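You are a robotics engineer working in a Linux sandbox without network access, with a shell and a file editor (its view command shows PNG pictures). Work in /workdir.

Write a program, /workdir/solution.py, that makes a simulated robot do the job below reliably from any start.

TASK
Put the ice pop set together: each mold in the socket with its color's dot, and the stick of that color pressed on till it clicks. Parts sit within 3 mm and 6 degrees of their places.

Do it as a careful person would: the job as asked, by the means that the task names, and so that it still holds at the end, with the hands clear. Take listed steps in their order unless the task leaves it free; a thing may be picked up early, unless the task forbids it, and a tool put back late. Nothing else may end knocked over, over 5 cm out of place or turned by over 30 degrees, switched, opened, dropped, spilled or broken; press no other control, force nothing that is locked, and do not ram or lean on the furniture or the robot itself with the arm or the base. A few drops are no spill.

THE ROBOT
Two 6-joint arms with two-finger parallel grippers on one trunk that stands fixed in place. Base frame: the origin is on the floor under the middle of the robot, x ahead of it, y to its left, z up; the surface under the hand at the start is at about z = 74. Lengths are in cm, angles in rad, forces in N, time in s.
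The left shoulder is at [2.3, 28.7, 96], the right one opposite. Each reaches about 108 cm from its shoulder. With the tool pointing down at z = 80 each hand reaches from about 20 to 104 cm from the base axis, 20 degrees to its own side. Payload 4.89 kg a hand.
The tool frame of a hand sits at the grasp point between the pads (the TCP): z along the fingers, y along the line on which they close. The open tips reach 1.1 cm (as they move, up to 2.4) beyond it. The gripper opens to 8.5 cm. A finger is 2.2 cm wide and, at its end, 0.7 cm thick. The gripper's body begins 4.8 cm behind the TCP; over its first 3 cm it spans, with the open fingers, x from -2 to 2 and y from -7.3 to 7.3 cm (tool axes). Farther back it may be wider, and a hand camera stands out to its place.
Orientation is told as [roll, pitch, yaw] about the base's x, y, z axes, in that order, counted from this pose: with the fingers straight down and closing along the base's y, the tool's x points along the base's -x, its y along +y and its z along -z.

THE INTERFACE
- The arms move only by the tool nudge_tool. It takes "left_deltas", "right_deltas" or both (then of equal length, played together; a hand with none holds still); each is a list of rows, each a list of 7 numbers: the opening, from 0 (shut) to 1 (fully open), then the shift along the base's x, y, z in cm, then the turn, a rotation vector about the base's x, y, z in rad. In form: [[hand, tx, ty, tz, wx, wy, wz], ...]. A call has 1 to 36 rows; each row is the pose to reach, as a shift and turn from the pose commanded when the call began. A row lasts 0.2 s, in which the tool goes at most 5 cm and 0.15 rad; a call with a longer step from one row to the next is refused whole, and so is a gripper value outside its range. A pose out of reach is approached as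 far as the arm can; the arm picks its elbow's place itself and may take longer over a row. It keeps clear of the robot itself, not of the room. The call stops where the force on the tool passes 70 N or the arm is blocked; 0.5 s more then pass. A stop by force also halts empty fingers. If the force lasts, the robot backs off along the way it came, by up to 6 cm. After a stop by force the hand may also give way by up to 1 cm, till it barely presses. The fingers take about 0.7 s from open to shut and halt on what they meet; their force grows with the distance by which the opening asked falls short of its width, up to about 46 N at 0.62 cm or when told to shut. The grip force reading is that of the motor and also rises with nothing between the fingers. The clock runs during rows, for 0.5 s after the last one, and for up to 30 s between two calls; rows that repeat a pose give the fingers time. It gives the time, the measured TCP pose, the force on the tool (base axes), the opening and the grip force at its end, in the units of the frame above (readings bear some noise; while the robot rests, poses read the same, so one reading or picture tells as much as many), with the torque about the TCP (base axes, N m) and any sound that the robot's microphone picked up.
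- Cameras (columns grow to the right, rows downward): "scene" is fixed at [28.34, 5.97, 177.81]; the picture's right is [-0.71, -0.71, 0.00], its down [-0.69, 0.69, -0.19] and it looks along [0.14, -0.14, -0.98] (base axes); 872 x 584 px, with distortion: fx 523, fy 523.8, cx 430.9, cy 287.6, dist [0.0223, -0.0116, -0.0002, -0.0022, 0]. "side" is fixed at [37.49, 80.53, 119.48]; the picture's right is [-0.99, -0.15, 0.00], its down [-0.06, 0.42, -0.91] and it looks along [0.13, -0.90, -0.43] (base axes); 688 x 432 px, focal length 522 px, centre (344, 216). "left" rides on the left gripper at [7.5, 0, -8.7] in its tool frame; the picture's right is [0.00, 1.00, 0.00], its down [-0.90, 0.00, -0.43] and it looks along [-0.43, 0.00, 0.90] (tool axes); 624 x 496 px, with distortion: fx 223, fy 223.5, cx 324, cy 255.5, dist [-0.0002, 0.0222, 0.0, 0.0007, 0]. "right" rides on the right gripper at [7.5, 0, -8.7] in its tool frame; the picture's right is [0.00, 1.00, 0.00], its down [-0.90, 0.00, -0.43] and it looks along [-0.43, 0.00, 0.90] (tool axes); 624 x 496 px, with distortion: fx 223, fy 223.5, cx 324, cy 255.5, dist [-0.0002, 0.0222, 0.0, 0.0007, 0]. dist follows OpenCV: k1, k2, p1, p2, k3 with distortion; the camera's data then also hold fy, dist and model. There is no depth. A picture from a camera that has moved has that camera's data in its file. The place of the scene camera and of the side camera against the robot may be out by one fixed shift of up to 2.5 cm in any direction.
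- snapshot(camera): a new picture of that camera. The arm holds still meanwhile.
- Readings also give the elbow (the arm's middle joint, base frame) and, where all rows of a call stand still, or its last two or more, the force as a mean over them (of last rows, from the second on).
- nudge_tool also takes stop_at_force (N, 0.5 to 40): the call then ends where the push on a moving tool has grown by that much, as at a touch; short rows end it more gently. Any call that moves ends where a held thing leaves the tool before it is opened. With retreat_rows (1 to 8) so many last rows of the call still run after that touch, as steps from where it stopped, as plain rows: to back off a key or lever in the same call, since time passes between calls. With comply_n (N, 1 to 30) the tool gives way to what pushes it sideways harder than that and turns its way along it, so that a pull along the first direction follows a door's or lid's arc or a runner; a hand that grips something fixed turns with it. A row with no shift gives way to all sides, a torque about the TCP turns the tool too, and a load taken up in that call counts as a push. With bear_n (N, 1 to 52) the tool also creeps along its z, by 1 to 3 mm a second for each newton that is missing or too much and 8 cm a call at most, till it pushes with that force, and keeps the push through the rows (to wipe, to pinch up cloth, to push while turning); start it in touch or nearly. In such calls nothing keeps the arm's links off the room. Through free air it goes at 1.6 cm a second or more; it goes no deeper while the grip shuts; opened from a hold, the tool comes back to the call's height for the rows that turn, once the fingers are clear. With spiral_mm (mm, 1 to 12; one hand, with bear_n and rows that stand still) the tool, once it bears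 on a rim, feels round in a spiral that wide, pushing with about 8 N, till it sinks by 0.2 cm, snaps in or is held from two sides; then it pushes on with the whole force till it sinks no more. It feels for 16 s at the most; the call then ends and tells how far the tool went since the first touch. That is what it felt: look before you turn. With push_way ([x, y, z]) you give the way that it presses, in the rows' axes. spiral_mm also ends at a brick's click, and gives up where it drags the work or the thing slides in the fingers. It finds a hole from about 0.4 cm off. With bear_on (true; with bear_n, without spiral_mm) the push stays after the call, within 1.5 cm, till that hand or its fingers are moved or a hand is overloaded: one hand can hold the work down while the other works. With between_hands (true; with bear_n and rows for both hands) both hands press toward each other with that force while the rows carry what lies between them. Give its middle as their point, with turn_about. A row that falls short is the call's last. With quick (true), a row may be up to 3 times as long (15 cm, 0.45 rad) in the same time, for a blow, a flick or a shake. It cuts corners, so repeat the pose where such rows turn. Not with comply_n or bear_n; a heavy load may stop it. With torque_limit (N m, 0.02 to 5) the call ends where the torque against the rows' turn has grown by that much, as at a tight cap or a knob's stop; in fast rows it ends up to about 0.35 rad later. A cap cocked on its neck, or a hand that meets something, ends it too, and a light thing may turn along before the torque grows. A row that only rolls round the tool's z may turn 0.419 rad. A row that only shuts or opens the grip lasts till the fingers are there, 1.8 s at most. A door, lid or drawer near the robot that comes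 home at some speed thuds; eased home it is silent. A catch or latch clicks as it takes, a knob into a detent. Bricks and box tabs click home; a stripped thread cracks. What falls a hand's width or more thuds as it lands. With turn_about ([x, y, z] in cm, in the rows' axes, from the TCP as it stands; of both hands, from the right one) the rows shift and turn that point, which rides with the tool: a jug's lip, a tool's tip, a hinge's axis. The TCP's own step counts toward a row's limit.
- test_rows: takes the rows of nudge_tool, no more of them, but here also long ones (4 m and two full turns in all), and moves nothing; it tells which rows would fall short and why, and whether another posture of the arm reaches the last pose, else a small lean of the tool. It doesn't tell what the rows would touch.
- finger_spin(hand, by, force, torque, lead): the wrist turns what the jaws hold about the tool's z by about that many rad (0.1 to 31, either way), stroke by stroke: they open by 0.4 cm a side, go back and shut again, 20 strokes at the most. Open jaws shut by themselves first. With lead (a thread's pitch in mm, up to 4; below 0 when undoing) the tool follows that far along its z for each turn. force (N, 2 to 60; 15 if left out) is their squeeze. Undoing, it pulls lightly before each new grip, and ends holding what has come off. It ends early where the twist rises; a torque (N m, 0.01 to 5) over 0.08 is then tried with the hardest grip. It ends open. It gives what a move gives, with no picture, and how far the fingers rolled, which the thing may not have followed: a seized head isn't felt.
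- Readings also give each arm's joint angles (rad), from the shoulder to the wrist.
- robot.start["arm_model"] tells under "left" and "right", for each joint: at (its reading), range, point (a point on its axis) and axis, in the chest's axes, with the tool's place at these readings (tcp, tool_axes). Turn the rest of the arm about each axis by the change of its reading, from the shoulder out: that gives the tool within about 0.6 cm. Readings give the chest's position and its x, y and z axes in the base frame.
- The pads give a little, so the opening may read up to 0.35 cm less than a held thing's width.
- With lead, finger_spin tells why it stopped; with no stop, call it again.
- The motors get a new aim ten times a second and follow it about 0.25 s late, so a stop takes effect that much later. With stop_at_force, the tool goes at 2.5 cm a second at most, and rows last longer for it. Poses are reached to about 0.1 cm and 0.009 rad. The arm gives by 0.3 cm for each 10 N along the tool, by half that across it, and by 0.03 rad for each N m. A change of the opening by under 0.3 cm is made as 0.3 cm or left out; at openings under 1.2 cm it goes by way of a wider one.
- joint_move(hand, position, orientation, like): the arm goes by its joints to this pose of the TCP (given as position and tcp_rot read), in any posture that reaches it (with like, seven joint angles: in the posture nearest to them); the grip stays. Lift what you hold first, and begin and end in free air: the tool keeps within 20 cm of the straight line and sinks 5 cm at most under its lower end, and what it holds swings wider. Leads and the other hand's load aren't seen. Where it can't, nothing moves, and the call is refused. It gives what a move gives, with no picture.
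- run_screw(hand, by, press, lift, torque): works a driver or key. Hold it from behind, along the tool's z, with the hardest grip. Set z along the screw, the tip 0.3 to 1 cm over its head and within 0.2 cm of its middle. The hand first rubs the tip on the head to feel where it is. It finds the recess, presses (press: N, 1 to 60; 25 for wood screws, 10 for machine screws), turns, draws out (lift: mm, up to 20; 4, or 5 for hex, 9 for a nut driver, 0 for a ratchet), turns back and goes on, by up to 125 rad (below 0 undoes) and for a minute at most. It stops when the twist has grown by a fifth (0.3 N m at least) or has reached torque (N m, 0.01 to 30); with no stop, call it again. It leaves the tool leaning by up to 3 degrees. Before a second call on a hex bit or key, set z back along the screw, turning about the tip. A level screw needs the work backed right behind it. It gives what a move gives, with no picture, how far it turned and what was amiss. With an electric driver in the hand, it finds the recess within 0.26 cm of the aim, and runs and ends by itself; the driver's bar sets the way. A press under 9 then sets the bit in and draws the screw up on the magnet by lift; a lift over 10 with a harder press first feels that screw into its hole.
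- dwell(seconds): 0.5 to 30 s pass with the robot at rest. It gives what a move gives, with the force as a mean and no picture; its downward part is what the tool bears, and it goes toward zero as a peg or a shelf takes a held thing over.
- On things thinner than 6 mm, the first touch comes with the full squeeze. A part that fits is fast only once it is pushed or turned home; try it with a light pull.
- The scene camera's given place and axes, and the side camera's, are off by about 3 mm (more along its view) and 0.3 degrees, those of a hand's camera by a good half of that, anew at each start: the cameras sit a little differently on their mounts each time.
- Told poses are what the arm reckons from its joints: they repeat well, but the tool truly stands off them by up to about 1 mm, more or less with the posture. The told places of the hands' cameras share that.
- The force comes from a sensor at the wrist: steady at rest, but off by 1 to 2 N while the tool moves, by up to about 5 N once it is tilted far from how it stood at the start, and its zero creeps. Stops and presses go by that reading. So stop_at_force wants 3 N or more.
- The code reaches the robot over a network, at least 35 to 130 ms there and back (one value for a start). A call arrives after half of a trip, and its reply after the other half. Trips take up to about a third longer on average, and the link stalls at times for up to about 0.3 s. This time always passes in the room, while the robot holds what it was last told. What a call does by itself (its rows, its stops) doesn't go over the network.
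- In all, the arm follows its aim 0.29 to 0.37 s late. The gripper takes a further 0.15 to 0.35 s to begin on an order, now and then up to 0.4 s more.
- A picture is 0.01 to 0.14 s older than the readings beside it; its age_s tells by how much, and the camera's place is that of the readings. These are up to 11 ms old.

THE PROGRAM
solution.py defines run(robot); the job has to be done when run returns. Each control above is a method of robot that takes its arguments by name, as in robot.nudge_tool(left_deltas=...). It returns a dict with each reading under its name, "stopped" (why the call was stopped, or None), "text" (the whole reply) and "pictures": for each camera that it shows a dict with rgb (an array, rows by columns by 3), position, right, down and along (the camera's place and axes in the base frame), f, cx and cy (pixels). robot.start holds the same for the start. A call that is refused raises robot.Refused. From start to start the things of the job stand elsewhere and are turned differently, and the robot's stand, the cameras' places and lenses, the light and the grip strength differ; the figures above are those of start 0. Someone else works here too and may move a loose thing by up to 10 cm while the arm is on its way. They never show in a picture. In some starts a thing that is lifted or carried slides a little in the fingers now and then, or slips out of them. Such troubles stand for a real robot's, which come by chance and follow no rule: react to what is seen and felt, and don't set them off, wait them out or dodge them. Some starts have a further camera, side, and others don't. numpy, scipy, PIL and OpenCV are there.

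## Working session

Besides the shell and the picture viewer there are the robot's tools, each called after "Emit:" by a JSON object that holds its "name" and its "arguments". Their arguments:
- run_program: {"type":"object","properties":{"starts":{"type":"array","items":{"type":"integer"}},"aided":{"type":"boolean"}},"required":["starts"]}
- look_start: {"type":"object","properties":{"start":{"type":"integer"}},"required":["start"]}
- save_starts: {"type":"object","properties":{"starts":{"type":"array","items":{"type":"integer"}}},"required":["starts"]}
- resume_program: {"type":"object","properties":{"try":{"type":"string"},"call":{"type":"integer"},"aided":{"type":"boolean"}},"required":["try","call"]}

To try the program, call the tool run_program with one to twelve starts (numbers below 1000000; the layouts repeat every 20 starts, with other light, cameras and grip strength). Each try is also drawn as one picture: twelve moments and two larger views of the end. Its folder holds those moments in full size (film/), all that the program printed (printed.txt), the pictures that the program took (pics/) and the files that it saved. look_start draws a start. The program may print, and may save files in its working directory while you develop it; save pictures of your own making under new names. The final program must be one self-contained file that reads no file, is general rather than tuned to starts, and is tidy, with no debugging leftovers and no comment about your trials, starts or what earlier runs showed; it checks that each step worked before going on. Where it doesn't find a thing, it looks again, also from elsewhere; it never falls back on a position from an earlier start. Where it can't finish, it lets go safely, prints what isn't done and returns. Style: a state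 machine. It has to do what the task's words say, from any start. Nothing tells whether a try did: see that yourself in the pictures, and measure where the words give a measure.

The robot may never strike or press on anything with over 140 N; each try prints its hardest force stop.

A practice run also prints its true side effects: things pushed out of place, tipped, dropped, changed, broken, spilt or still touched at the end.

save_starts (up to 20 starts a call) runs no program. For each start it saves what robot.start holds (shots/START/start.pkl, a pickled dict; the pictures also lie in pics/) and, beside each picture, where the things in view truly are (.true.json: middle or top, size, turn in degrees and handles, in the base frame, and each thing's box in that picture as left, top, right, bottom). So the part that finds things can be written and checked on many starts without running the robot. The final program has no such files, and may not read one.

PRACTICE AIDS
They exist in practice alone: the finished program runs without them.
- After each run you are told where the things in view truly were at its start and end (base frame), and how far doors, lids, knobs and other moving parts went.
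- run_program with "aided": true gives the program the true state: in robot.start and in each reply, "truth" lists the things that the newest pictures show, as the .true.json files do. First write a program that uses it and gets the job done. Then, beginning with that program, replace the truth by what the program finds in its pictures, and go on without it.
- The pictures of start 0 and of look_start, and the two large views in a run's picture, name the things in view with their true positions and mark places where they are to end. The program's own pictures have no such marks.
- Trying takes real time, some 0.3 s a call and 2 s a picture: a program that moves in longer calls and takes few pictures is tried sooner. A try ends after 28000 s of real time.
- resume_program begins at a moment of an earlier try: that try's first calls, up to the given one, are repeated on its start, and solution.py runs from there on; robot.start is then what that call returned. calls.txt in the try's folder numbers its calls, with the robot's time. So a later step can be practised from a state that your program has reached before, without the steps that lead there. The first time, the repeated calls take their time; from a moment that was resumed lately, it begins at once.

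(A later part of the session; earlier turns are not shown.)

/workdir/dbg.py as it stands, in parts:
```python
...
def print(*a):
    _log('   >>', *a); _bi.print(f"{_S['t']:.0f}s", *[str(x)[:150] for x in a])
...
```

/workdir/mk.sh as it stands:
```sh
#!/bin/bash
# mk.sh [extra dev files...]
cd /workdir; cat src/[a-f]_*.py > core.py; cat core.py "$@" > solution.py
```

```bash
cd /workdir && cat src/d_world.py src/e_plan.py
```

```text
# ------------------------------------------------------------------------------------- world

GOOD_FIT = 0.12
FAIR_FIT = 0.25
MOST_SEARCHES = 4
CLEAR_HEIGHT = TABLE + 16.5


class World:
    """Where everything stands, as far as the pictures have shown."""

    def __init__(self):
        self.stand = Thing("stand", STAND)
        self.leaflet = Thing("leaflet", LEAFLET)
        self.block = Thing("drying block", BLOCK, "wood")
        self.molds = {colour: Thing(colour + " mold", MOLD, colour) for colour in COLOURS}
        self.sticks = {colour: Thing(colour + " stick", STICK, colour) for colour in COLOURS}
        self.parts = [*self.molds.values(), *self.sticks.values()]
        self.things = [self.stand, self.leaflet, self.block, *self.parts]
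        self.slots = {}
        self.right_wall, self.back_wall = -np.inf, np.inf

    def known(self, without=()):
        return [thing for thing in self.things if thing.pose is not None and thing not in without]

    def missing(self):
        """The things whose places are not known and that are still worth a search."""
        return [thing for thing in self.things if thing.pose is None and thing.searches < MOST_SEARCHES]

    def cloud(self, without=()):
        return np.vstack([np.zeros((1, 3))] + [placed(thing.pose, thing.shape.surface) for thing in self.known(without)])

    def clear_height(self, part):
        """The height at which the part passes over everything but the leaflet."""
        if any(thing.pose is None for thing in self.things):
            return CLEAR_HEIGHT
        return self.cloud((self.leaflet, part))[:, 2].max() + 2.2

    def socket(self, slot):
        return self.stand.pose @ pose_of([slot_x(slot), SOCKET_Y, PLATE_TOP])

    def goal(self, part):
        """The pose in which the part is to end."""
        seat = self.socket(self.slots[part.colour])
        if part.shape is MOLD:
            return seat
        return pose_of(placed(self.molds[part.colour].pose, MOLD_HEIGHT * Z), seat[:3, :3])

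    def blockers(self, part):
        """The loose parts that lie on or over the part's socket."""
        centre = self.socket(self.slots[part.colour])[:2, 3]
        return [other for other in self.parts if other is not part and other.pose is not None and not other.fitted
                and np.linalg.norm(placed(other.pose, other.shape.surface)[:, :2] - centre, axis=1).min() < 2.3]

    def by_the_stand(self, part):
        local = placed(np.linalg.inv(self.stand.pose) @ part.pose, part.shape.surface)
        return (np.abs(local[:, :2]) < np.add(PLATE_HALF, 3)).all(axis=1).any()

    def on_the_table(self, point):
        return 15 < point[0] < min(self.back_wall, 115) and max(self.right_wall, -85) < point[1] < 85

    def wall_distance(self, points):
        return min(points[:, 1].min() - self.right_wall, self.back_wall - points[:, 0].max())

    # Coloured things

    def evidence(self, thing, views, without=()):
        screens, clutter = [], []
        twins = [piece for other in self.known((thing, *without)) if other.colour == thing.colour
                 for piece in other.shape.at(other.pose)]
        if self.stand.pose is not None:
            screens = STAND.at(self.stand.pose)[1:]
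            slots = [slot for colour, slot in self.slots.items() if colour == thing.colour] if self.slots else range(4)
            twins += [placed(self.stand.pose, circle(DOT_RADIUS, PLATE_TOP, (slot_x(slot), DOT_Y))) for slot in slots]
        for other in (self.leaflet, self.block):
            if other.pose is not None and other is not thing and (other is self.leaflet or thing.colour == "yellow"):
                clutter += other.shape.at(other.pose)
        return [Evidence(view, thing, screens, twins, clutter) for view in views]

    def perches(self, thing):
        """Poses off the table in which a part may sit: a mold in a socket, a stick on a mold."""
        if thing.shape is MOLD and self.stand.pose is not None:
            return [self.socket(slot) for slot in range(4)]
        if thing.shape is STICK:
            return [mold.pose @ pose_of(MOLD_HEIGHT * Z, turn(yaw * Z)) for mold in self.molds.values()
                    if mold.pose is not None and mold.pose[2, 2] > 0.95 for yaw in np.arange(4) * np.pi / 4]
        return []

    def locate(self, thing, views):
        """Searches the views for the thing, in any place and attitude; tells whether it was found."""
        evidence, shape = self.evidence(thing, views), thing.shape
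        blobs = []
        for item in evidence:
            for blob in item.blobs():
                point = item.view.ground(blob.mean(axis=0), TABLE + 3)
                area = len(blob) * (item.view.depth(point) / item.view.focus[0]) ** 2
                if self.on_the_table(point) and area > (40 if shape is BLOCK else 4):
                    blobs.append((item.view, blob))
        best, least = None, FAIR_FIT
        for lift in (0, 3, 6):
            poses = [pose for view, blob in blobs for pose in guesses(view, blob, shape, lift)]
            poses = sorted(poses + self.perches(thing), key=lambda pose: misfit(evidence, pose))[:5]
            for pose in poses + [thing.pose] * (thing.pose is not None):
                if misfit(evidence, pose) < 0.7:
                    pose = fit_outline(evidence, pose, resting_prior(shape))
                    error = misfit(evidence, pose) + 0.01 * min(2, abs(shape.lowest(pose) - TABLE))
                    if error < least and shape.lowest(pose) > TABLE - 0.8:
                        best, least = pose, error
            if least < GOOD_FIT / 2 or shape is BLOCK:
                break
        thing.pose = best
        return best is not None

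    def refine(self, thing, views, prior=None, without=()):
        """Fits the thing anew near where it is believed to be; tells whether it is still there."""
        evidence = self.evidence(thing, views, without)
        pose = fit_outline(evidence, thing.pose, prior or resting_prior(thing.shape))
        if max(misfit([item], pose) for item in evidence) > GOOD_FIT:
            return False
        thing.pose = pose
        return True

    def notice(self, view, without):
        """Follows the things near the camera that are no longer where they were."""
        for thing in self.known((self.stand, self.leaflet, *without)):
            if thing.fitted or distance_between(thing.pose, view.camera) > 48:
                continue
            shown, bare, beside = self.evidence(thing, [view])[0].tally(thing.pose)
            if shown + bare > 150 and bare > 0.15 * (shown + bare):
                self.locate(thing, [view])
            elif thing is self.block and shown > 2000:
                self.refine(thing, [view], nearness_prior(thing.pose, 0.15, 0.01))

    # The stand

    def hiding(self, views, thing):
        pieces = [piece for other in self.known((thing, self.stand, self.leaflet)) for piece in other.shape.at(other.pose)]
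        return [view.blind | view.covered(pieces, 2) for view in views]

    def move_stand(self, pose):
        if self.stand.pose is not None:
            for part in self.parts:
                if part.fitted:
                    part.pose = pose @ np.linalg.inv(self.stand.pose) @ part.pose
        self.stand.pose = pose

    def track_stand(self, views):
        """Fits the stand anew near where it is believed to be; tells whether it is still there."""
        pose, met, visible, _ = track(stand_features, self.stand.pose, views, self.hiding(views, self.stand), (7, 4, 2.5))
        if met < 35 or met < 0.6 * visible:
            return False
        self.move_stand(pose)
        return True

    def stand_guesses(self, view):
        """Poses of the stand that would account for a pair of dots in the view."""
        dots = []
        for colour in COLOURS:
            for blob in view.blobs(view.masks[colour] & ~view.blind):
                point = view.ground(blob.mean(axis=0), TABLE + PLATE_TOP)
                area = len(blob) * (view.depth(point) / view.focus[0]) ** 2
                if 0.5 < area < 6 and self.on_the_table(point):
                    dots.append((colour, point))
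        for (first, a), (second, b) in itertools.permutations(dots, 2):
            gap = np.linalg.norm(b - a) / SOCKET_PITCH
            apart = round(gap)
            if first == second or not 1 <= apart <= 3 or abs(gap - apart) > 0.12:
                continue
            axes = axes_of(Z, np.cross(Z, b - a))
            for slot in range(4 - apart):
                if not self.slots or (self.slots[first], self.slots[second]) == (slot, slot + apart):
                    yield pose_of((a + b) / 2 - axes @ [slot_x(slot + apart / 2), DOT_Y, PLATE_TOP], axes)

    def dot_votes(self, pose, views):
        """For each colour and slot, the number of views that show that colour on that slot's dot."""
        dots = placed(pose, [[slot_x(slot), DOT_Y - 0.2, PLATE_TOP] for slot in range(4)])
        return np.array([sum(sample(view.masks[colour], view.project(dots), False).astype(int) for view in views)
                         for colour in COLOURS])

    def find_stand(self, views):
        poses = sorted((pose for view in views for pose in self.stand_guesses(view)),
                       key=lambda pose: -self.dot_votes(pose, views).max(axis=0).sum())
        distinct = []
        for pose in poses:
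            if all(np.abs(pose - other).max() > 0.8 for other in distinct):
                distinct.append(pose)
        best, most = None, 50
        for pose in distinct[:10]:
            pose, met, visible, _ = track(stand_features, pose, views, [view.blind for view in views], (5, 2.5))
            if met > 0.5 * visible and 2 * met - visible > most:
                best, most = pose, 2 * met - visible
        if best is not None:
            self.move_stand(best)
        return best is not None

    def read_dots(self, views):
        """Learns which socket has which colour's dot; tells whether all four were plain to see."""
        votes = self.dot_votes(self.stand.pose, views)
        order = max(itertools.permutations(range(4)), key=lambda order: votes[range(4), order].sum())
        if votes[range(4), order].min() > 0:
            self.slots = dict(zip(COLOURS, order))
        return bool(self.slots)

    # The leaflet and the walls

    def find_leaflet(self, views):
        """Searches the back of the table for the leaflet's light, leaning rectangle."""
        points, inward, _ = leaflet_outline()
        x, y = (grid.ravel() for grid in np.meshgrid(np.arange(62, 102, 1.0), np.arange(-40, 45, 1.5)))
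        origins = np.c_[x, y, np.full(len(x), TABLE)]
        images = [np.where(view.blind, np.nan, np.log(cv2.blur(view.light, (3, 3)) + 0.03)) for view in views]
        scored = []
        for yaw in np.radians(np.arange(-24, 25, 3)):
            inside, outside = (origins[:, None] + (points + side * inward) @ turn(yaw * Z).T for side in (1.4, -1.0))
            score = sum(np.nansum(np.clip(sample(image, view.project(inside), np.nan)
                                          - sample(image, view.project(outside), np.nan), -0.3, 0.3) - 0.08, axis=1)
                        for view, image in zip(views, images))
            scored.append((score.max(), on_table(*origins[score.argmax(), :2], yaw)))
        score, pose = max(scored, key=lambda item: item[0])
        if score > 6:
            self.leaflet.pose = track(leaflet_features, pose, views, self.hiding(views, self.leaflet), (7, 4))[0]

    def find_walls(self, views):
        """Finds where the grey table top gives way to the tinted walls behind it and to its right."""
        def first_wall(lines):
            pixels = [view.project(lines) for view in views]
            wall = sum(sample(view.wall, p, False).sum(axis=1) for view, p in zip(views, pixels))
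            seen = sum(sample(view.plain, p, False).sum(axis=1) for view, p in zip(views, pixels))
            share = np.where(seen > 5, wall / np.maximum(seen, 1) - 0.4, 0)
            beyond = np.cumsum(share[::-1])[::-1]
            return beyond.argmax() if beyond.max() > 2 else None

        xs, ys = np.arange(90.0, 135), np.arange(-45.0, -100, -1)
        back = first_wall(np.array([[[x, y, TABLE] for y in np.arange(-50, 60, 2)] for x in xs]))
        right = first_wall(np.array([[[x, y, TABLE] for x in np.arange(40, 90, 2)] for y in ys]))
        if back is not None:
            self.back_wall = xs[back] - 1
        if right is not None:
            self.right_wall = ys[right] + 1


# ---------------------------------------------------------------------------------- planning

HOVER_HEIGHT = TABLE + 22


class Use(enum.Enum):
    """What a grip is good for; the value is its cost."""
    FIT = 0
    HAND_OVER = 1
    SET_ASIDE = 4
    DRAG = 9


@dataclass(frozen=True)
class Grip:
    """A way to hold a part: a point on its axis lies bite behind the finger tips."""
    use: Use
    along: float
    bite: float
    width: float
    squeeze: float
    roll: float = 0.0
    cost: float = 0.0


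TOP_GRIP = {MOLD: Grip(Use.FIT, MOLD_HEIGHT, 2.2, 4.1, 3.6), STICK: Grip(Use.FIT, 0.35, -0.3, 1.2, 0)}
SIDE_GRIPS = {
    MOLD: [Grip(use, along, bite, width, width - 0.6, cost=cost + extra)
           for use, along, width, cost in ((Use.HAND_OVER, 2.3, 3.2, 0), (Use.HAND_OVER, 1.4, 3.2, 0.3),
                                           (Use.SET_ASIDE, 4.5, 3.5, 0), (Use.SET_ASIDE, 7.0, 3.9, 0.3))
           for bite, extra in ((1.0, 0), (0.5, 1.0))],
    STICK: [Grip(Use.HAND_OVER, along, bite, width, 0, roll, cost + extra)
            for along, bite, cost in ((-3.2, 1.1, 0), (-4.3, 1.1, 0.3), (-2.4, 0.7, 0.4))
            for width, roll, extra in ((0.4, 0, 0), (1.1, np.pi / 2, 0.4))]
    + [Grip(Use.SET_ASIDE, along, bite, width, 0, roll, cost)
       for along, bite, cost in ((2.5, 0.9, 0), (3.5, 0.5, 0.3)) for width, roll in ((1.2, 0), (2.1, np.pi / 2))]}
RESTS = {MOLD: ((0, 0), (87, 0), (87, 180)), STICK: ((106, 0), (106, 180), (112, 90), (112, -90), (0, 0))}


@dataclass
class Grasp:
    """How a hand goes for a part: with a grip, or with shut fingers that drag it by a stroke."""
    hand: Hand
    use: Use
    tool: np.ndarray
    opening: float
    grip: Grip = None
    part_in_tool: np.ndarray = None
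    stroke: np.ndarray = None


def grip_pose(grip, z, y):
    """The tool's pose in the part's frame."""
    axes = axes_of(z, y)
    return pose_of(grip.along * Z - (tip_reach(grip.width) - grip.bite) * axes[:, 2], axes)


def top_grips(shape):
    count = 24 if shape.round_about_z else 2
    return [grip_pose(TOP_GRIP[shape], -Z, turn(2 * np.pi * k / count * Z) @ Y) for k in range(count)]


def tilt_of(tool):
    return angle_between(tool[:3, 2], -Z)


def lowest_point(tool, boxes):
    return placed(tool, np.vstack(box_pieces(boxes)))[:, 2].min()


def hover_for(tool):
    return backed(tool, max(7.0, (HOVER_HEIGHT - tool[2, 3]) / -tool[2, 2]))


def strain(hand, poses):
    """A cost for the arm's postures at these poses; infinite where one is out of reach."""
    margin = min(hand.arm.margin(pose) for pose in poses)
    return np.inf if margin < 0.08 else 3 * max(0.0, 0.5 - margin)


def effort(hand, pose):
    """A small cost for the way from where the hand is to the pose."""
    here, there = hand.arm.posture(hand.aim), hand.arm.posture(pose)
    twist = 0 if here is None or there is None else abs(here[5] - there[5])
    return 0.004 * distance_between(hand.aim, pose) + 0.06 * twist


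def novelty(hand, tool, near):
    """A cost for giving up the grasp that was planned before, if there is one."""
    return 0.6 * (near is not None and (hand is not near.hand or np.linalg.norm(step_between(near.tool, tool)[3:]) > 0.2))


def cheapest(options, extra_cost):
    """The option of least cost among (cost, option) pairs; extra_cost is asked only where it can matter."""
    best, least = None, np.inf
    for cost, option in sorted(options, key=lambda item: item[0]):
        if cost >= least:
            break
        cost += extra_cost(option)
        if cost < least:
            best, least = option, cost
    return best


class Planner:
    """Chooses grasps, meeting places and routes that keep the hands clear of everything."""

    def __init__(self, world, hands):
        self.world, self.hands = world, hands

    def clearance(self, hand, tool, boxes, cloud):
        """The least distance of the hand and its arm from the cloud and the walls."""
        links = hand.arm.links(tool)
        tall = cloud[cloud[:, 2] > links[:, 2].min() - LINK_RADIUS - 3]
        gaps = [box_distance(boxes, tool, cloud), self.world.wall_distance(links) - LINK_RADIUS - 1,
                self.world.wall_distance(placed(tool, np.vstack(box_pieces(boxes)))) - 1]
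        if len(tall):
            gaps.append(np.linalg.norm(tall[:, None] - links, axis=2).min() - LINK_RADIUS)
        return min(gaps)

    def crowding(self, hand, tool, boxes, cloud, wanted=1.0):
        """A cost for having less than the wanted clearance; infinite where something is touched."""
        if lowest_point(tool, boxes) < TABLE + 0.25:
            return np.inf
        gap = self.clearance(hand, tool, boxes, cloud)
        return np.inf if gap < 0.15 * wanted else 5 * max(0.0, 1 - gap / wanted) ** 2

    def raised(self, part, tool, part_in_tool):
        """The tool's pose lifted until the part is above everything on the table."""
        return shifted(tool, (self.world.clear_height(part) - part.shape.lowest(tool @ part_in_tool)) * Z)

    def fitting_pose(self, hand, part, part_in_tool):
        """The part's final pose, turned as suits this hand best, or None if the hand can't get there."""
        goal = self.world.goal(part)
        cloud = self.world.cloud((part, self.world.molds[part.colour]))
        boxes = gripper_boxes(TOP_GRIP[part.shape].width + 1.4)
        options = []
        for half_turn in (0, np.pi):
            for yaw in (0, 0.35, -0.35, 0.7, -0.7) if part.shape.round_about_z else (0,):
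                pose = goal @ pose_of(np.zeros(3), turn((half_turn + yaw) * Z))
                tool = pose @ np.linalg.inv(part_in_tool)
                outboard = tool[:3, 0] @ (goal - self.world.stand.pose)[:3, 3] > 0
                cost = strain(hand, [tool, self.raised(part, tool, part_in_tool)]) + 2 * abs(yaw) + 0.5 * outboard
                options.append((cost + 2 * effort(hand, tool), (pose, tool)))
        best = cheapest(options, lambda option: self.crowding(hand, option[1], boxes, cloud, 0.6))
        return None if best is None else best[0]

    def fitters(self, part):
        """The hands that could put the part in its place as things stand."""
        world = self.world
        if world.blockers(part) or (part.shape is STICK and not world.molds[part.colour].fitted):
            return []
        upright = np.linalg.inv(top_grips(part.shape)[0])
        return [hand for hand in self.hands if self.fitting_pose(hand, part, upright) is not None]

    def holds(self, part):
        """Yields (grip, tool pose, the part's pose in the tool once the pads have set it straight, cost)."""
        shape, down = part.shape, -part.pose[2, :3]
        for tool in top_grips(shape):
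            yield TOP_GRIP[shape], part.pose @ tool, np.linalg.inv(tool), 0.0
        for grip in SIDE_GRIPS[shape]:
            if shape.round_about_z:
                level = np.arctan2(down[1], down[0])
                rolls = [(level + k * np.pi / 12, 0) for k in range(24)]
            else:
                rolls = itertools.product((grip.roll, grip.roll + np.pi), (0, 0.25, -0.25, 0.5, -0.5))
            for roll, skew in rolls:
                straight = turn(-skew * Z)
                y = turn((roll + skew) * Z) @ Y
                if abs(y @ down) > 0.65:
                    continue
                for lean in (0, 0.25, -0.25, 0.5, -0.5, 0.8, -0.8):
                    tool = grip_pose(grip, turn(lean * y) @ (down - y * (y @ down)), y)
                    slant = angle_between(tool[:3, 2], -Z)
                    if (1.3 if grip.use is Use.HAND_OVER else 0.7) < slant < 2.45:
                        cost = grip.cost + 4 * skew ** 2 + 0.3 * (tool[2, 0] < 0) + 2 * max(0.0, 1.55 - slant)
                        yield grip, part.pose @ tool, np.linalg.inv(pose_of(np.zeros(3), straight) @ tool), cost

    def grasp(self, part, near=None):
        """The best way to take the part from where it is, or None; near asks for one like that grasp."""
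        fitters, options = self.fitters(part), []
        for grip, tool, part_in_tool, cost in self.holds(part):
            if tilt_of(tool) > 0.85:
                continue
            for hand in self.hands:
                use = grip.use if (hand if grip.use is Use.FIT else hand.other) in fitters else Use.SET_ASIDE
                if use is Use.SET_ASIDE and grip is TOP_GRIP[STICK]:
                    continue
                total = (cost + use.value + 3 * tilt_of(tool) ** 2 + strain(hand, [tool, hover_for(tool)])
                         + effort(hand, tool) + 0.01 * np.linalg.norm(tool[:3, 3] - hand.arm.base))
                if total < np.inf:
                    total += novelty(hand, tool, near)
                    options += [(total + extra, Grasp(hand, use, tool, grip.width + room, grip, part_in_tool))
                                for room, extra in ((1.9, 0), (1.1, 0.5))]
        cloud, own = self.world.cloud((part,)), placed(part.pose, part.shape.surface)

        def crowding(grasp):
            if box_distance(gripper_boxes(grasp.opening), grasp.tool, own) < 0.2:
                return np.inf
            return self.crowding(grasp.hand, grasp.tool, gripper_boxes(grasp.opening, grasp.grip.width), cloud)

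        return cheapest(options, crowding)

    def drag(self, part, near=None):
        """The best way to roll or slide the part into the open under the shut finger tips, or None."""
        cloud, own = self.world.cloud((part,)), placed(part.pose, part.shape.surface)
        middle, axis = placed(part.pose, part.shape.middle), part.pose[:3, 2]
        top = own[np.argmax(own[:, 2] - 0.3 * np.linalg.norm((own - middle)[:, :2], axis=1))]
        around, boxes, options = cKDTree(cloud), gripper_boxes(0), []
        for bearing in np.arctan2(axis[1], axis[0]) + np.arange(12) * np.pi / 6:
            way = turn(bearing * Z) @ X
            room = np.mean([min(around.query(own[::5] + length * way)[0].min(), 3) for length in (1.5, 3, 4.5)])
            for hand, side, behind, ahead, across in itertools.product(self.hands, (1, -1), (1.4, 0.8, 0.2),
                                                                       (0, 0.3), (0, 0.45, -0.45)):
                axes = axes_of(-Z - ahead * way - across * np.cross(Z, way), side * np.cross(Z, way))
                tool = pose_of(top - behind * way - tip_reach(0) * axes[:, 2], axes)
                tool = shifted(tool, (top[2] - lowest_point(tool, boxes)) * Z)
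                stroke = way * (1.8 if ahead else 1.7 * (behind + 1.1))
                cost = (2 * (3 - room) + abs(way @ axis) - 0.4 * np.linalg.norm(stroke) + 3 * tilt_of(tool) ** 2
                        + strain(hand, [tool, hover_for(tool)]) + effort(hand, tool) + novelty(hand, tool, near))
                options.append((cost, Grasp(hand, Use.DRAG, tool, 0, stroke=stroke)))
        return cheapest(options, lambda drag: sum(self.crowding(drag.hand, tool, boxes, cloud)
                                                  for tool in (drag.tool, shifted(drag.tool, drag.stroke))))

    def meeting(self, giver):
        """The giver's tool pose for a hand-over and the taker's grip in the part's frame, or None."""
        part, taker = giver.part, giver.other
        cloud = self.world.cloud((part,))
        giver_grip = np.linalg.inv(giver.part_in_tool)
        slant = angle_between(giver_grip[:3, 2], -Z)
        options = []
        for x, y, bearing, share, roll in itertools.product((52, 44, 60), (0, -10, 10), (0, 0.45, -0.45),
                                                            (0.5, 0.38, 0.62), (0, 0.5, -0.5)):
            up = turn(bearing * Z) @ (np.sin(share * slant) * taker.side * Y + np.cos(share * slant) * Z)
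            axes = axes_of(up, -Z) @ turn(roll * Z) @ axes_of(Z, giver_grip[:3, 2]).T
            pose = shifted(pose_of([x, y, CLEAR_HEIGHT + 3.5], axes), -axes @ part.shape.middle)
            tool = pose @ giver_grip
            cost = (strain(giver, [tool, backed(tool, 8)]) + 0.01 * abs(x - 52) + 0.01 * abs(y)
                    + 0.5 * abs(bearing) + 2 * abs(share - 0.5) + abs(roll))
            for grip in top_grips(part.shape)[::2 if part.shape.round_about_z else 1]:
                options.append((cost + 0.6 * (1 - (pose @ grip)[2, 0]), (tool, grip, pose @ grip)))
        giver_boxes = gripper_boxes(giver.width + 1.6)
        taker_boxes = gripper_boxes(TOP_GRIP[part.shape].width + 2)
        giver_points = surface_points(box_pieces(giver_boxes), 0.8)

        def crowding(option):
            tool, _, taker_tool = option
            cost = strain(taker, [taker_tool, backed(taker_tool, 14)])
            if cost == np.inf or box_distance(taker_boxes, taker_tool, placed(tool, giver_points)) < 0.3:
                return np.inf
            return (cost + self.crowding(giver, tool, giver_boxes, cloud, 4)
                    + self.crowding(taker, taker_tool, taker_boxes, cloud, 4))

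        best = cheapest(options, crowding)
        return None if best is None else best[:2]

    def free_spots(self, without):
        """(cost, x, y) for bare places on the table that both hands reach."""
        cloud = self.world.cloud(without)[::3, :2]
        for x, y in itertools.product(range(39, 76, 4), range(-26, 27, 4)):
            room = np.linalg.norm(cloud - (x, y), axis=1).min()
            reach = max(np.linalg.norm(hand.arm.base[:2] - (x, y)) for hand in self.hands)
            if room > 6.5:
                yield 0.6 * max(0.0, 12 - room) + 0.3 * max(0.0, reach - 76), x, y

    def parking_place(self, hand):
        """The tool's pose with which the held part rests on a free spot, or None."""
        part, here = hand.part, hand.pose[:3, 3]
        spots = sorted((cost + 0.02 * np.hypot(x - here[0], y - here[1]), x, y) for cost, x, y in self.free_spots((part,)))
        options = []
        for (cost, x, y), (tilt, roll), yaw in itertools.product(spots[:5], RESTS[part.shape], np.arange(12) * np.pi / 6):
            axes = turn(yaw * Z) @ turn(np.radians(tilt) * Y) @ turn(np.radians(roll) * Z)
            tool = hand.tool_for(part.shape.resting(x, y, axes))
            if tilt_of(tool) < 0.9:
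                options.append((cost + 3 * tilt_of(tool) ** 2 + effort(hand, tool) + 8 * (part.shape is STICK and tilt == 0)
                                + strain(hand, [tool, at_height(tool, HOVER_HEIGHT + 3)]), tool))
        cloud, boxes = self.world.cloud((part,)), gripper_boxes(hand.width + 1.6)
        return cheapest(options, lambda tool: self.crowding(hand, tool, boxes, cloud, 2))

    def route(self, hand, start, target):
        """Poses from start to target, over the things and round the leaflet if need be, or None."""
        cloud, boxes = self.world.cloud((hand.part,)), gripper_boxes(max(hand.width, hand.opening))
        if hand.part is not None:
            held = placed(hand.part_in_tool, hand.part.shape.vertices)
            boxes = np.r_[boxes, [[held.min(axis=0), held.max(axis=0)]]]
        wanted = min(1.8, *(self.clearance(hand, pose, boxes, cloud) - 0.3 for pose in (start, target)))
        for lift, limit in itertools.product((0, 4, 9), (np.inf, 72, 62, 52)):
            via = [shifted(pose, lift * Z - max(0.0, pose[0, 3] - limit) * X) for pose in (start, target)]
            stops = [start, *(pose for pose, end in zip(via, (start, target)) if distance_between(pose, end)), target]
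            legs = [hand.swing(a, b) for a, b in zip(stops, stops[1:])]
            if all(leg is not None for leg in legs):
                poses = [pose for leg in legs for pose in leg]
                if all(hand.arm.margin(pose) > 0.02 and self.clearance(hand, pose, boxes, cloud) >= wanted for pose in poses):
                    return poses
        return None

    @staticmethod
    def separation(hand, poses, other_pose):
        """The least gap between the hand's arm at these poses and the other arm at its pose."""
        def balls(arm, pose):
            return np.r_[arm.links(pose), placed(pose, [[0, 0, -3], [0, 0, -11], [5, 0, -10]])]

        own = np.vstack([balls(hand.arm, pose) for pose in poses])
        return np.linalg.norm(own[:, None] - balls(hand.other.arm, other_pose), axis=2).min() - 2 * LINK_RADIUS

    def waiting_pose(self, hand, poses):
        """A pose for the hand that leaves room for the other one at these poses."""
        cloud, boxes = self.world.cloud((hand.part,)), gripper_boxes(FULL_OPENING)
        options = []
        for x, y in itertools.product((38, 48, 58, 68), (26, 33, 40, 47)):
            pose = pose_of([x, hand.side * y, HOVER_HEIGHT + 8], FINGERS_DOWN)
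            gap = self.separation(hand.other, poses, pose)
            options.append((0.3 * max(0.0, 16 - gap) + effort(hand, pose) + strain(hand, [pose]), pose))
        return cheapest(options, lambda pose: self.crowding(hand, pose, boxes, cloud, 4))
```

```bash
cd /workdir && cat src/f_job.py
```

```text
# ----------------------------------------------------------------------------- state machine

MOST_STEPS = 600
MOST_TRIES = 12
MOST_TROUBLES = 6
MOST_PUSH = 54
LOOKOUTS = (((50, 24, 0.0), (62, 22, 0.6)), ((44, 8, 0.0), (66, 30, 0.25)),
            ((38, 36, 0.0), (70, 6, 0.2)), ((36, 14, -0.3), (60, 42, 0.3)))


class State(enum.Enum):
    SURVEY = enum.auto()
    CALIBRATE = enum.auto()
    CHOOSE = enum.auto()
    APPROACH = enum.auto()
    CLOSE_IN = enum.auto()
    PICK = enum.auto()
    DRAG = enum.auto()
    HAND_OVER = enum.auto()
    SET_ASIDE = enum.auto()
    CARRY = enum.auto()
    INSERT = enum.auto()
    PRESS = enum.auto()
    RELEASE = enum.auto()
    RECOVER = enum.auto()
    INSPECT = enum.auto()
    DONE = enum.auto()


class Job:
    """The state machine: each state is a method that returns the next state."""

    def __init__(self, robot):
        self.robot = robot
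        self.hands = []
        self.hands += [Hand(robot, name, self.hands) for name in ("left", "right")]
        self.world = World()
        self.planner = Planner(self.world, self.hands)
        self.survey_views = []
        self.hand = self.part = self.grasp = self.view = self.goal = None
        self.looks = self.misses = 0

    def run(self):
        state, troubles = State.SURVEY, 0
        for _ in range(MOST_STEPS):
            if state is State.DONE or troubles > MOST_TROUBLES:
                break
            try:
                state = getattr(self, state.name.lower())()
                troubles *= state not in (State.APPROACH, State.CARRY)
            except (Trouble, ValueError, cv2.error) as trouble:
                print(f"{state.name.lower()}: {trouble}")
                state, troubles = State.RECOVER, troubles + 1
        self.finish()

    # Looking and moving

    def look(self, hand):
        return View(self.robot.snapshot(camera=hand.name)["pictures"][hand.name], hand)

    def rise(self, hand):
        """Lifts the hand until neither it nor its part can meet what stands on the table."""
        lowest, wanted = lowest_point(hand.aim, gripper_boxes(hand.width)), CLEAR_HEIGHT
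        if hand.part is not None:
            lowest = min(lowest, hand.part.shape.lowest(hand.aim @ hand.part_in_tool))
            wanted = self.world.clear_height(hand.part)
        if wanted - lowest > 0.5:
            hand.slide(shifted(hand.aim, (wanted - lowest) * Z))

    def travel(self, hand, target, opening=None, make_room=True):
        """Takes the hand over the table to the target, moving the other hand out of the way first."""
        self.rise(hand)
        route = self.planner.route(hand, hand.aim, target)
        if route is None:
            raise Trouble(f"the {hand.name} hand has no clear way to its aim")
        if make_room and self.planner.separation(hand, route, hand.other.aim) < 6:
            self.stand_by(hand.other, route)
        if opening is not None:
            hand.opening = opening
        hand.follow(route)

    def stand_by(self, hand, poses):
        target = self.planner.waiting_pose(hand, poses)
        if target is None:
            raise Trouble(f"the {hand.name} hand has no place to wait")
        self.travel(hand, target, make_room=False)

    def overview(self, hands, search):
        """Pictures of the table from high up; each further search looks from other places."""
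        views = []
        for hand in hands:
            for x, y, pitch in LOOKOUTS[search % len(LOOKOUTS)]:
                pose = pose_of([x, hand.side * y, TABLE + 35], turn(-pitch * Y) @ FINGERS_DOWN)
                if strain(hand, [pose]) < np.inf and self.planner.route(hand, at_height(hand.aim, pose[2, 3]), pose):
                    self.travel(hand, pose, FULL_OPENING if hand.part is None else None)
                    views.append(self.look(hand))
        return views

    def sight_part(self, hand, views):
        """Measures how the part sits in the hand, however far it has slid."""
        part, evidence = hand.part, self.world.evidence(hand.part, views)
        best, least = None, FAIR_FIT
        for pitch, drop in ((0, 0), (0.25, 0), (-0.25, 0), (0, 1.0), (0.55, 0), (-0.55, 0)):
            start = hand.pose @ pose_of(drop * Z, turn(pitch * Y)) @ hand.part_in_tool
            pose = fit_outline(evidence, start, held_prior(hand))
            error = misfit(evidence, pose) + 0.015 * bool(pitch or drop)
            if error < least:
                best, least = pose, error
            if least < GOOD_FIT / 4:
                break
        if best is None:
            raise Trouble(f"the {part.name} can't be made out in the {hand.name} hand")
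        hand.hold(part, np.linalg.inv(hand.pose) @ best)

    def sight_stand(self, hand, view):
        """Measures the stand; tells whether the view showed it, and else searches for it."""
        world = self.world
        if world.track_stand([view]) or world.find_stand([view]):
            return True
        self.rise(hand)
        for search in range(MOST_SEARCHES):
            if world.find_stand(self.overview([hand.other, hand][:1 + (search > 0)], search)):
                return False
        raise Trouble("the stand can't be found")

    def sight_mold(self, mold, view):
        """Measures a mold in its socket; tells whether it sits there."""
        seat = self.world.goal(mold)
        mold.pose = seat
        found = self.world.refine(mold, [view], nearness_prior(seat, 0.06, 0.03))
        return found and distance_between(mold.pose, seat) < 0.4 and angle_between(mold.pose[:3, 2], Z) < 0.1

    def sight_pop(self, colour, view):
        """Tells whether the view shows this colour's mold in its socket with the stick on it."""
        mold, stick = self.world.molds[colour], self.world.sticks[colour]
        goal = pose_of(placed(self.world.goal(mold), MOLD_HEIGHT * Z), self.world.stand.pose[:3, :3])
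        pop = Thing(colour + " pop", POP, colour, goal)
        found = self.world.refine(pop, [view], nearness_prior(goal, 0.1, 0.02), (mold, stick))
        return found and distance_between(pop.pose, goal) < 0.5

    def stand_views(self, hand, stations):
        """Pictures of the stand from those of the stations (yaw, height) that the hand can take."""
        views, boxes = [], gripper_boxes(FULL_OPENING)
        for yaw, height in stations:
            axes = turn((yaw - 0.5 * hand.side) * Z) @ FINGERS_DOWN
            pose = pose_of(self.world.stand.pose[:3, 3] - 5 * axes[:, 0] + height * Z, axes)
            if strain(hand, [pose]) + self.planner.crowding(hand, pose, boxes, self.world.cloud(), 4) < 3:
                self.travel(hand, pose, FULL_OPENING)
                views.append(self.look(hand))
        return views

    # States

    def survey(self):
        """Looks the table over: at first for everything, then from elsewhere for what is still missing."""
        world, missing = self.world, self.world.missing()
        search = min((thing.searches for thing in missing), default=0)
        for thing in missing:
            thing.searches += 1
        views = self.overview(self.hands, search)
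        if not world.slots:
            self.survey_views += views
            world.find_walls(self.survey_views)
            world.find_leaflet(self.survey_views)
        if world.stand.pose is None or not world.track_stand(views):
            world.find_stand(views)
        if world.stand.pose is None:
            return State.SURVEY if world.stand in world.missing() else State.DONE
        for thing in (world.block, *world.parts):
            if not thing.fitted and (thing in missing or search == 0):
                world.locate(thing, views)
        for thing in world.known():
            thing.searches = 0
        return State.CHOOSE if world.slots else State.CALIBRATE

    def calibrate(self):
        """Looks at the stand with each hand from several sides, to learn where its camera sits."""
        world, seen = self.world, []
        for hand in self.hands:
            views = self.stand_views(hand, ((-1.5, 19), (0, 32), (0, 19), (1.5, 19)))
            if len(views) > 1:
                pose, met, visible, change = track(stand_features, world.stand.pose, views,
                                                   world.hiding(views, world.stand), (7, 4, 2.5), calibrate=True)
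                if met > 0.7 * visible:
                    hand.mount = hand.mount @ change
                    world.move_stand(pose)
                    seen += views
        world.stand.tries += 1
        if (seen or world.stand.tries > 2) and world.read_dots(seen or self.survey_views):
            return State.CHOOSE
        return State.SURVEY if world.stand.tries < MOST_SEARCHES else State.DONE

    def choose(self):
        """Picks the next part: the molds first, then the sticks; failing that, one to be moved aside."""
        world, planner = self.world, self.planner
        if world.missing():
            return State.SURVEY
        loose = [part for part in world.parts if not part.fitted and part.pose is not None and part.tries < MOST_TRIES]
        ready = [part for part in loose if planner.fitters(part)]
        in_the_way = [part for part in loose if part not in ready and world.by_the_stand(part)]
        turns = [(part, plan) for parts in ([part for part in ready if part.shape is MOLD], ready, in_the_way)
                 for plan in (planner.grasp, planner.drag) for part in parts]
        for part, plan in dict.fromkeys(turns):
            self.grasp = plan(part)
            if self.grasp is not None:
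                self.part, self.looks = part, 0
                part.tries += 1
                return State.APPROACH
        return State.INSPECT

    def replan(self, view):
        """Settles the grasp anew by what the view shows; gives the step from the one before."""
        part, before = self.part, self.grasp
        self.world.notice(view, (part,))
        self.grasp = self.planner.grasp(part, before) or self.planner.drag(part, before)
        if self.grasp is None:
            raise Trouble(f"there is no clear way to the {part.name}")
        return step_between(before.tool, self.grasp.tool) if self.grasp.hand is before.hand else np.full(6, np.inf)

    def approach(self):
        """Hovers over the part and looks at it and at what is near it."""
        self.hand = self.grasp.hand
        self.looks += 1
        if self.looks > 5:
            raise Trouble(f"the {self.part.name} does not look the same twice")
        self.travel(self.hand, hover_for(self.grasp.tool), self.grasp.opening)
        self.view = self.look(self.hand)
        if not self.world.locate(self.part, [self.view]):
            raise Trouble(f"the {self.part.name} is not where it was")
        step = self.replan(self.view)
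        return State.CLOSE_IN if np.linalg.norm(step[:3]) < 3 and np.linalg.norm(step[3:]) < 0.6 else State.APPROACH

    def close_in(self):
        """Looks once more from close by, and sets the hand right before the part."""
        hand = self.hand
        hand.opening = self.grasp.opening
        hand.slide(backed(self.grasp.tool, 6))
        view = self.look(hand)
        if not self.world.refine(self.part, [self.view, view]):
            return State.APPROACH
        if np.linalg.norm(self.replan(view)[3:]) > 0.3:
            return State.APPROACH
        hand.opening = self.grasp.opening
        hand.slide(backed(self.grasp.tool, 4.5))
        return State.DRAG if self.grasp.use is Use.DRAG else State.PICK

    def pick(self):
        """Takes the part and lifts it."""
        hand, grasp = self.hand, self.grasp
        self.close_on(hand, grasp.tool, grasp.grip)
        hand.hold(self.part, grasp.part_in_tool)
        hand.slide(shifted(hand.aim, 2 * Z), 1.0)
        self.rise(hand)
        self.misses = 0
        return {Use.FIT: State.CARRY, Use.HAND_OVER: State.HAND_OVER, Use.SET_ASIDE: State.SET_ASIDE}[grasp.use]

    def close_on(self, hand, tool, grip):
        """Feels its way to the tool pose and shuts the fingers on the part."""
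        if hand.feel(tool, 7) and distance_between(hand.pose, tool) > 0.5:
            raise Trouble(f"the {hand.name} hand touched something on its way to the {self.part.name}")
        opening = hand.opening
        hand.set_opening(grip.squeeze)
        if not hand.grips or hand.width > grip.width + 0.6:
            hand.set_opening(opening)
            raise Trouble(f"the {hand.name} hand did not get the {self.part.name}")

    def drag(self):
        """Rolls a part that can't be gripped where it lies into the open, under the finger tips."""
        hand, part, drag = self.hand, self.part, self.grasp
        hand.slide(shifted(drag.tool, 1.2 * Z), 1.5)
        if hand.feel(shifted(drag.tool, -0.8 * Z), 3.5):
            hand.send(hand.line(shifted(hand.aim, drag.stroke), 0.25), bear_n=4)
            hand.aim = hand.pose
        hand.slide(shifted(hand.aim, 2 * Z), 1.0)
        self.rise(hand)
        self.world.locate(part, [self.look(hand)])
        return State.CHOOSE

    def hand_over(self):
        """Passes the part to the other hand, which takes it by its upper end."""
        giver, taker, part = self.hand, self.hand.other, self.part
        top = TOP_GRIP[part.shape]
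        meeting = self.planner.meeting(giver)
        if meeting is None:
            return State.SET_ASIDE
        tool, grip = meeting
        self.travel(giver, tool)
        self.travel(taker, backed(part.pose @ grip, 14), top.width + 2, make_room=False)
        for distance in (6.5, 4.8):
            before = part.pose @ grip
            taker.slide(backed(before, distance))
            self.sight_part(giver, [self.look(giver), self.look(taker)])
            if part.shape.round_about_z:
                grip = grip_pose(top, -Z, before[:3, 1] @ part.pose[:3, :3])
            step = step_between(before, part.pose @ grip)
            if np.linalg.norm(step[:3]) < 1 and np.linalg.norm(step[3:]) < 0.15:
                break
        taker.slide(backed(part.pose @ grip, 4.8))
        self.close_on(taker, part.pose @ grip, top)
        taker.hold(part, np.linalg.inv(grip))
        self.hand = taker
        giver.release(giver.width + 1.6)
        giver.slide(backed(giver.aim, 9))
        return State.CARRY

    def set_aside(self):
        """Lays the part on a free spot, from where either hand can take it."""
        self.sight_part(self.hand, [self.look(self.hand)])
        self.put_down(self.hand)
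        return State.CHOOSE

    def put_down(self, hand):
        """Lowers the held part on a free spot until it touches, lets go and looks where it lies."""
        part, tool = hand.part, self.planner.parking_place(hand)
        if tool is None:
            raise Trouble(f"there is no place to put the {part.name} down")
        self.travel(hand, self.planner.raised(part, tool, hand.part_in_tool))
        hand.slide(shifted(tool, 2 * Z))
        hand.feel(shifted(tool, -1.0 * Z), 4)
        hand.release(hand.width + 1.6)
        hand.slide(backed(hand.aim, 4))
        self.rise(hand)
        self.world.locate(part, [self.look(hand)])

    def carry(self):
        """Brings the part over its place and finds the stand from there."""
        hand, part, stand = self.hand, self.part, self.world.stand
        for _ in range(4):
            self.goal = self.planner.fitting_pose(hand, part, hand.part_in_tool)
            if self.goal is None or self.world.blockers(part):
                return State.SET_ASIDE
            self.travel(hand, self.planner.raised(part, hand.tool_for(self.goal), hand.part_in_tool))
            view, before = self.look(hand), stand.pose
            if self.sight_stand(hand, view):
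                self.sight_part(hand, [view])
                self.world.notice(view, (part,))
                if distance_between(before, stand.pose) < 2 and before[:3, 0] @ stand.pose[:3, 0] > 0.98:
                    return State.SET_ASIDE if self.world.blockers(part) else State.INSERT
        raise Trouble("the stand does not stay in its place")

    def over_goal(self, height):
        """The tool's pose with the part so far above its place, by the newest measurements."""
        goal = self.world.goal(self.part)
        if self.part.shape.round_about_z:
            goal = pose_of(goal[:3, 3], self.goal[:3, :3])
        elif goal[:3, 0] @ self.goal[:3, 0] < 0:
            goal = goal @ pose_of(np.zeros(3), turn(np.pi * Z))
        return self.hand.tool_for(shifted(goal, height * Z))

    def insert(self):
        """Measures part and place from close by, then lowers the part until it seats."""
        hand, part, world = self.hand, self.part, self.world
        mold, before = world.molds[part.colour], world.goal(part)
        if part is mold:
            mouth = rim = SOCKET_TOP - PLATE_TOP
            hand.slide(self.over_goal(mouth + 1.5))
        else:
            mouth, rim = BLADE_LENGTH, 0.7
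            lookout = self.over_goal(mouth + 5)
            hand.slide(shifted(lookout, -2.5 * lookout[:3, 0]))
        view = self.look(hand)
        self.sight_part(hand, [view])
        if not world.track_stand([view]) or distance_between(before, world.goal(part)) > 1.5:
            return self.missed("the stand is not where it was")
        if part is not mold:
            if not self.sight_mold(mold, view):
                mold.fitted, mold.pose = False, None
                raise Trouble(f"the {mold.name} no longer sits in its socket")
            hand.slide(self.over_goal(mouth + 3))

        hand.clicked = False
        hand.slide(self.over_goal(mouth + 0.8))
        touched = hand.feel(self.over_goal(-0.7), 5)
        if self.misses and hand.grips and abs(self.height_left() - rim) < 0.3:
            hand.send([hand.aim] * 2, bear_n=9, spiral_mm=4)
            hand.aim = hand.pose
        if not hand.grips:
            raise Trouble(f"the {part.name} slipped out of the {hand.name} hand")
        if not hand.clicked and (not touched or self.height_left() > 0.9):
            return self.missed(f"the {part.name} stopped {self.height_left():.2f} cm above its seat")
        return State.RELEASE if part is mold else State.PRESS

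    def height_left(self):
        return self.part.pose[2, 3] - self.world.goal(self.part)[2, 3]

    def missed(self, reason):
        print(f"insert: {reason}")
        self.misses += 1
        if self.misses > 3:
            raise Trouble(f"the {self.part.name} does not go in")
        self.rise(self.hand)
        return State.CARRY

    def press(self):
        """Pushes the stick on, step by step, until it clicks."""
        hand = self.hand
        rest, idle = hand.aim, hand.force[2]
        for _ in range(12):
            if hand.clicked or hand.force[2] - idle > MOST_PUSH:
                break
            stride = 0.45 if hand.force[2] - idle < MOST_PUSH - 14 else 0.25
            if hand.send(hand.line(shifted(hand.aim, -stride * Z), 0.25), loaded=True):
                break
        hand.send(hand.line(at_height(hand.aim, min(rest[2, 3], hand.pose[2, 3] + 0.15)), 0.6), loaded=True)
        return State.RELEASE if hand.clicked else self.missed(f"the {self.part.name} did not click")

    def release(self):
        """Lets go of the seated part; a stick has clicked, and a mold is checked from above."""
        hand, part, world = self.hand, self.part, self.world
        hand.release(TOP_GRIP[part.shape].width + 1.4)
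        part.fitted, part.pose = True, world.goal(part)
        hand.aim = hand.pose
        hand.slide(shifted(hand.aim, 5 * Z), 2.0)
        hand.slide(shifted(at_height(hand.aim, HOVER_HEIGHT), -2 * hand.aim[:3, 0]))
        view = self.look(hand)
        if self.sight_stand(hand, view) and part.shape is MOLD and not self.sight_mold(part, view):
            part.fitted, part.pose = False, None
            raise Trouble(f"the {part.name} does not sit in its socket")
        return State.CHOOSE

    def recover(self):
        """Frees both hands, and forgets the place of a part that was lost."""
        for hand in self.hands:
            hand.aim = hand.pose
            if hand.part is not None and not hand.grips:
                hand.part.pose = None
                hand.release(hand.width + 2)
        for hand in sorted(self.hands, key=lambda hand: hand.part is not None):
            if hand.part is None and distance_between(hand.pose, hand.other.pose) < 12:
                hand.slide(backed(hand.aim, 9))
            self.rise(hand)
        for hand in self.hands:
            if hand.part is not None:
                self.put_down(hand)
        return State.CHOOSE if self.world.slots else State.SURVEY

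    def inspect(self):
        """Looks at the set from several sides; a pop that no picture shows in its place is not done."""
        world = self.world
        doubtful = {colour for colour, stick in world.sticks.items() if stick.fitted}
        for hand, yaw in itertools.product((self.hand, self.hand.other) if doubtful else (), (0, 1.2, -1.2)):
            for view in self.stand_views(hand, [(yaw, 27)]):
                if self.sight_stand(hand, view):
                    doubtful = {colour for colour in doubtful if not self.sight_pop(colour, view)}
            if not doubtful:
                break
        for colour in doubtful:
            world.sticks[colour].fitted, world.sticks[colour].tries = False, MOST_TRIES
        return State.DONE

    def finish(self):
        """Takes the hands clear and says what is not done."""
        middle = pose_of([52, 0, HOVER_HEIGHT], FINGERS_DOWN)
        for hand in self.hands:
            try:
                if hand.part is not None:
                    self.let_go(hand)
                self.stand_by(hand, [middle])
            except Trouble as trouble:
                print(f"finish: {trouble}")
        undone = [part.name for part in self.world.parts if not part.fitted]
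        print("Not done: " + ", ".join(undone) if undone else "The ice pop set is put together.")

    def let_go(self, hand):
        """Lowers the held part where it is until it touches, and opens the fingers."""
        hand.feel(shifted(hand.aim, (TABLE - 1 - hand.part.shape.lowest(hand.part_pose())) * Z), 4)
        hand.release(hand.width + 1.6)
        hand.slide(backed(hand.aim, 4))


def run(robot):
    Job(robot).run()
```

```bash
cd /workdir && cat dbg.py && cat pic.py && cat replay.py
```

```text
# ======== development only ========
import json as _js, time as _time, traceback as _tb, os as _os
np.set_printoptions(precision=2, suppress=True, linewidth=200)
import builtins as _bi
_LOG = []
def _log(*a):
    if not _LOG: _LOG.append(open(_os.environ.get('LOGFILE', 'log.txt'), 'w'))
    _bi.print(*a, file=_LOG[0]); _LOG[0].flush()
def print(*a):
    _log('   >>', *a); _bi.print(f"{_S['t']:.0f}s", *[str(x)[:150] for x in a])
_S = {'truth': {}, 't': 0, 'n': 0}
class _Rec:
    def __init__(s, robot):
        s.r = robot; s.start = robot.start; s.Refused = robot.Refused
        s.rec = []
        s.keep('start', {}, robot.start)
    def keep(s, name, kw, r):
        for t in r.get('truth', []): _S['truth'][t['name'].replace('ice pop ', '')] = t
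        _S['t'] = r.get('time_s', _S['t'])
        if r.get('heard'): _log('      heard', r['heard'])
        if r.get('stopped') and 'as much as was asked' not in r['stopped']: _log('      stopped', r['stopped'][:110])
        r = {k: v for k, v in r.items() if k != 'text' and 'elbow' not in k and 'joint' not in k}
        r['pictures'] = {c: {**p, 'rgb': None} for c, p in r.get('pictures', {}).items()}
        if 'truth' in r: r['truth'] = [{k: v for k, v in t.items() if k in ('name', 'centre', 'tilt', 'turn', 'turned', 'yaw')} for t in r['truth']]
        s.rec.append((name, {k: (len(v) if k.endswith('deltas') else v) for k, v in kw.items()}, r))
    def save(s):
        if getattr(s.r, 'replay', 0) != 1:
            import lzma, base64
            open('rec.txt', 'wb').write(base64.b64encode(lzma.compress(_js.dumps(s.rec, default=lambda o: o.tolist()).encode())))
    def __getattr__(s, name):
        def call(**kw):
            r = getattr(s.r, name)(**kw); _S['n'] += 1; s.keep(name, kw, r); return r
        return call
def _err(th):
    t = _S['truth'].get(th.name)
    if th.pose is None: return f'{th.name}: None'
    c = placed(th.pose, th.shape.middle); tilt = np.degrees(angle_between(th.pose[:3, 2], Z))
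    s = f'{th.name}: {c} tilt {tilt:.0f}'
    if t: s += f" err {c - t['centre']} {tilt - t['tilt']:.1f}"
    return s
def _wrap(name):
    f = getattr(Job, name)
    def g(self):
        t0 = _time.process_time(); n0 = _S['n']
        try:
            r = f(self)
        finally:
            h = self.hand
            x = ''
            if name == 'survey':
                x = ''.join('\n     ' + _err(t) for t in (self.world.stand, self.world.leaflet, self.world.block, *self.world.parts) if not t.fitted) + f'\n     walls {self.world.right_wall} {self.world.back_wall}'
            elif name == 'calibrate':
                x = ' '.join(f'{step_between(np.eye(4), h.mount) * [10, 10, 10, 1e3, 1e3, 1e3]}' for h in self.hands) + _err(self.world.stand) + str(self.world.slots)
            elif name in ('choose', 'approach') and self.grasp:
                g_ = self.grasp; x = f'{_err(self.part)} | {g_.hand.name} {g_.use.name} along {g_.grip.along} open {g_.opening:.1f} tilt {np.degrees(tilt_of(g_.tool)):.0f}'
            elif self.part is not None:
                x = f'{h.name} w {h.width} F {h.force} {_err(self.part)}'
                if h.part is not None: x += f' in-tool {h.part_in_tool[:3, 3]} {np.degrees(h.part_in_tool[:2, 2])}'
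            _log(f"[{_S['t']:.0f}s #{n0}-{_S['n']} cpu {_time.process_time() - t0:.1f}] {name} {x}")
        return r
    setattr(Job, name, g)
for _st in State:
    if _st is not State.DONE: _wrap(_st.name.lower())
def run(robot):
    rec = _Rec(robot); j = Job(rec); _S['job'] = j
    try: j.run()
    finally: rec.save()
    print('end', _S['t'], 'calls', _S['n'], 'cpu', _time.process_time())
import sys,glob
from PIL import Image
def pics(d):
    calls=[int(l.split()[0]) for l in open(d+'/calls.txt') if 'snapshot' in l]
    fs=[f for f in sorted(glob.glob(d+'/pics/*.png')) if not f.split('/')[-1].startswith('000')]
    assert len(calls)==len(fs),(len(calls),len(fs))
    return dict(zip(calls,fs))
if __name__=='__main__':
    d,a,b=sys.argv[1],int(sys.argv[2]),int(sys.argv[3]); crop=len(sys.argv)>4
    fs=[(k,f) for k,f in pics(d).items() if a<k<=b][:6]; print(fs)
    W=Image.new('RGB',(624*min(2,len(fs)),496*((len(fs)+1)//2)))
    for i,(k,f) in enumerate(fs):
        im=Image.open(f)
        if crop: im=im.crop((168,120,480,368)).resize((624,496),Image.BICUBIC)
        W.paste(im,(624*(i%2),496*(i//2)))
    W.save('v/a.png')
import json, sys, os, importlib.util, numpy as np
from PIL import Image
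class End(BaseException): pass
class Replay:
    replay=1
    class Refused(Exception): pass
    def __init__(s, d):
        s.d=d; import lzma,base64,pic; s.calls=json.loads(lzma.decompress(base64.b64decode(open(d+'/rec.txt').read()))); s.i=0; s.pics=pic.pics(d)
        s.start=s.load(0)
    def load(s,i):
        r=dict(s.calls[i][2]); r['pictures']={c:{**p,'rgb':np.array(Image.open(s.pics[i] if i else f'{s.d}/pics/000_{c}.png').convert('RGB'))} for c,p in r['pictures'].items()}
        return r
    def __getattr__(s,name):
        def call(**kw):
            s.i+=1
            if s.i>=len(s.calls) or s.calls[s.i][0]!=name: raise End(f'diverged at {s.i}')
            return s.load(s.i)
        return call
def load(path):
    sp=importlib.util.spec_from_file_location('sol',path); m=importlib.util.module_from_spec(sp); sys.modules['sol']=m; sp.loader.exec_module(m); return m
if __name__=='__main__':
    d=sys.argv[1]; os.environ['LOGFILE']='/tmp/replay_log.txt'
    m=load(sys.argv[2] if len(sys.argv)>2 else d+'/solution.py')
    try: m.run(Replay(d))
    except End as e: print(e)
```

```bash
cd /workdir && sed -i 's/along {g_.grip.along}/along {g_.grip and g_.grip.along}/' dbg.py && sed -i "s/elif name in ('choose', 'approach') and self.grasp:/elif name in ('choose', 'approach', 'close_in', 'drag') and self.grasp:/" dbg.py && ./mk.sh dbg.py && python -c "import solution; print('ok')" && (python -m pyflakes core.py || true) && ls runs | tail -5
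```

```text
ok
011_start16
011_start17
011_start19
011_start37
011_start43
python3.13: No module named pyflakes
```

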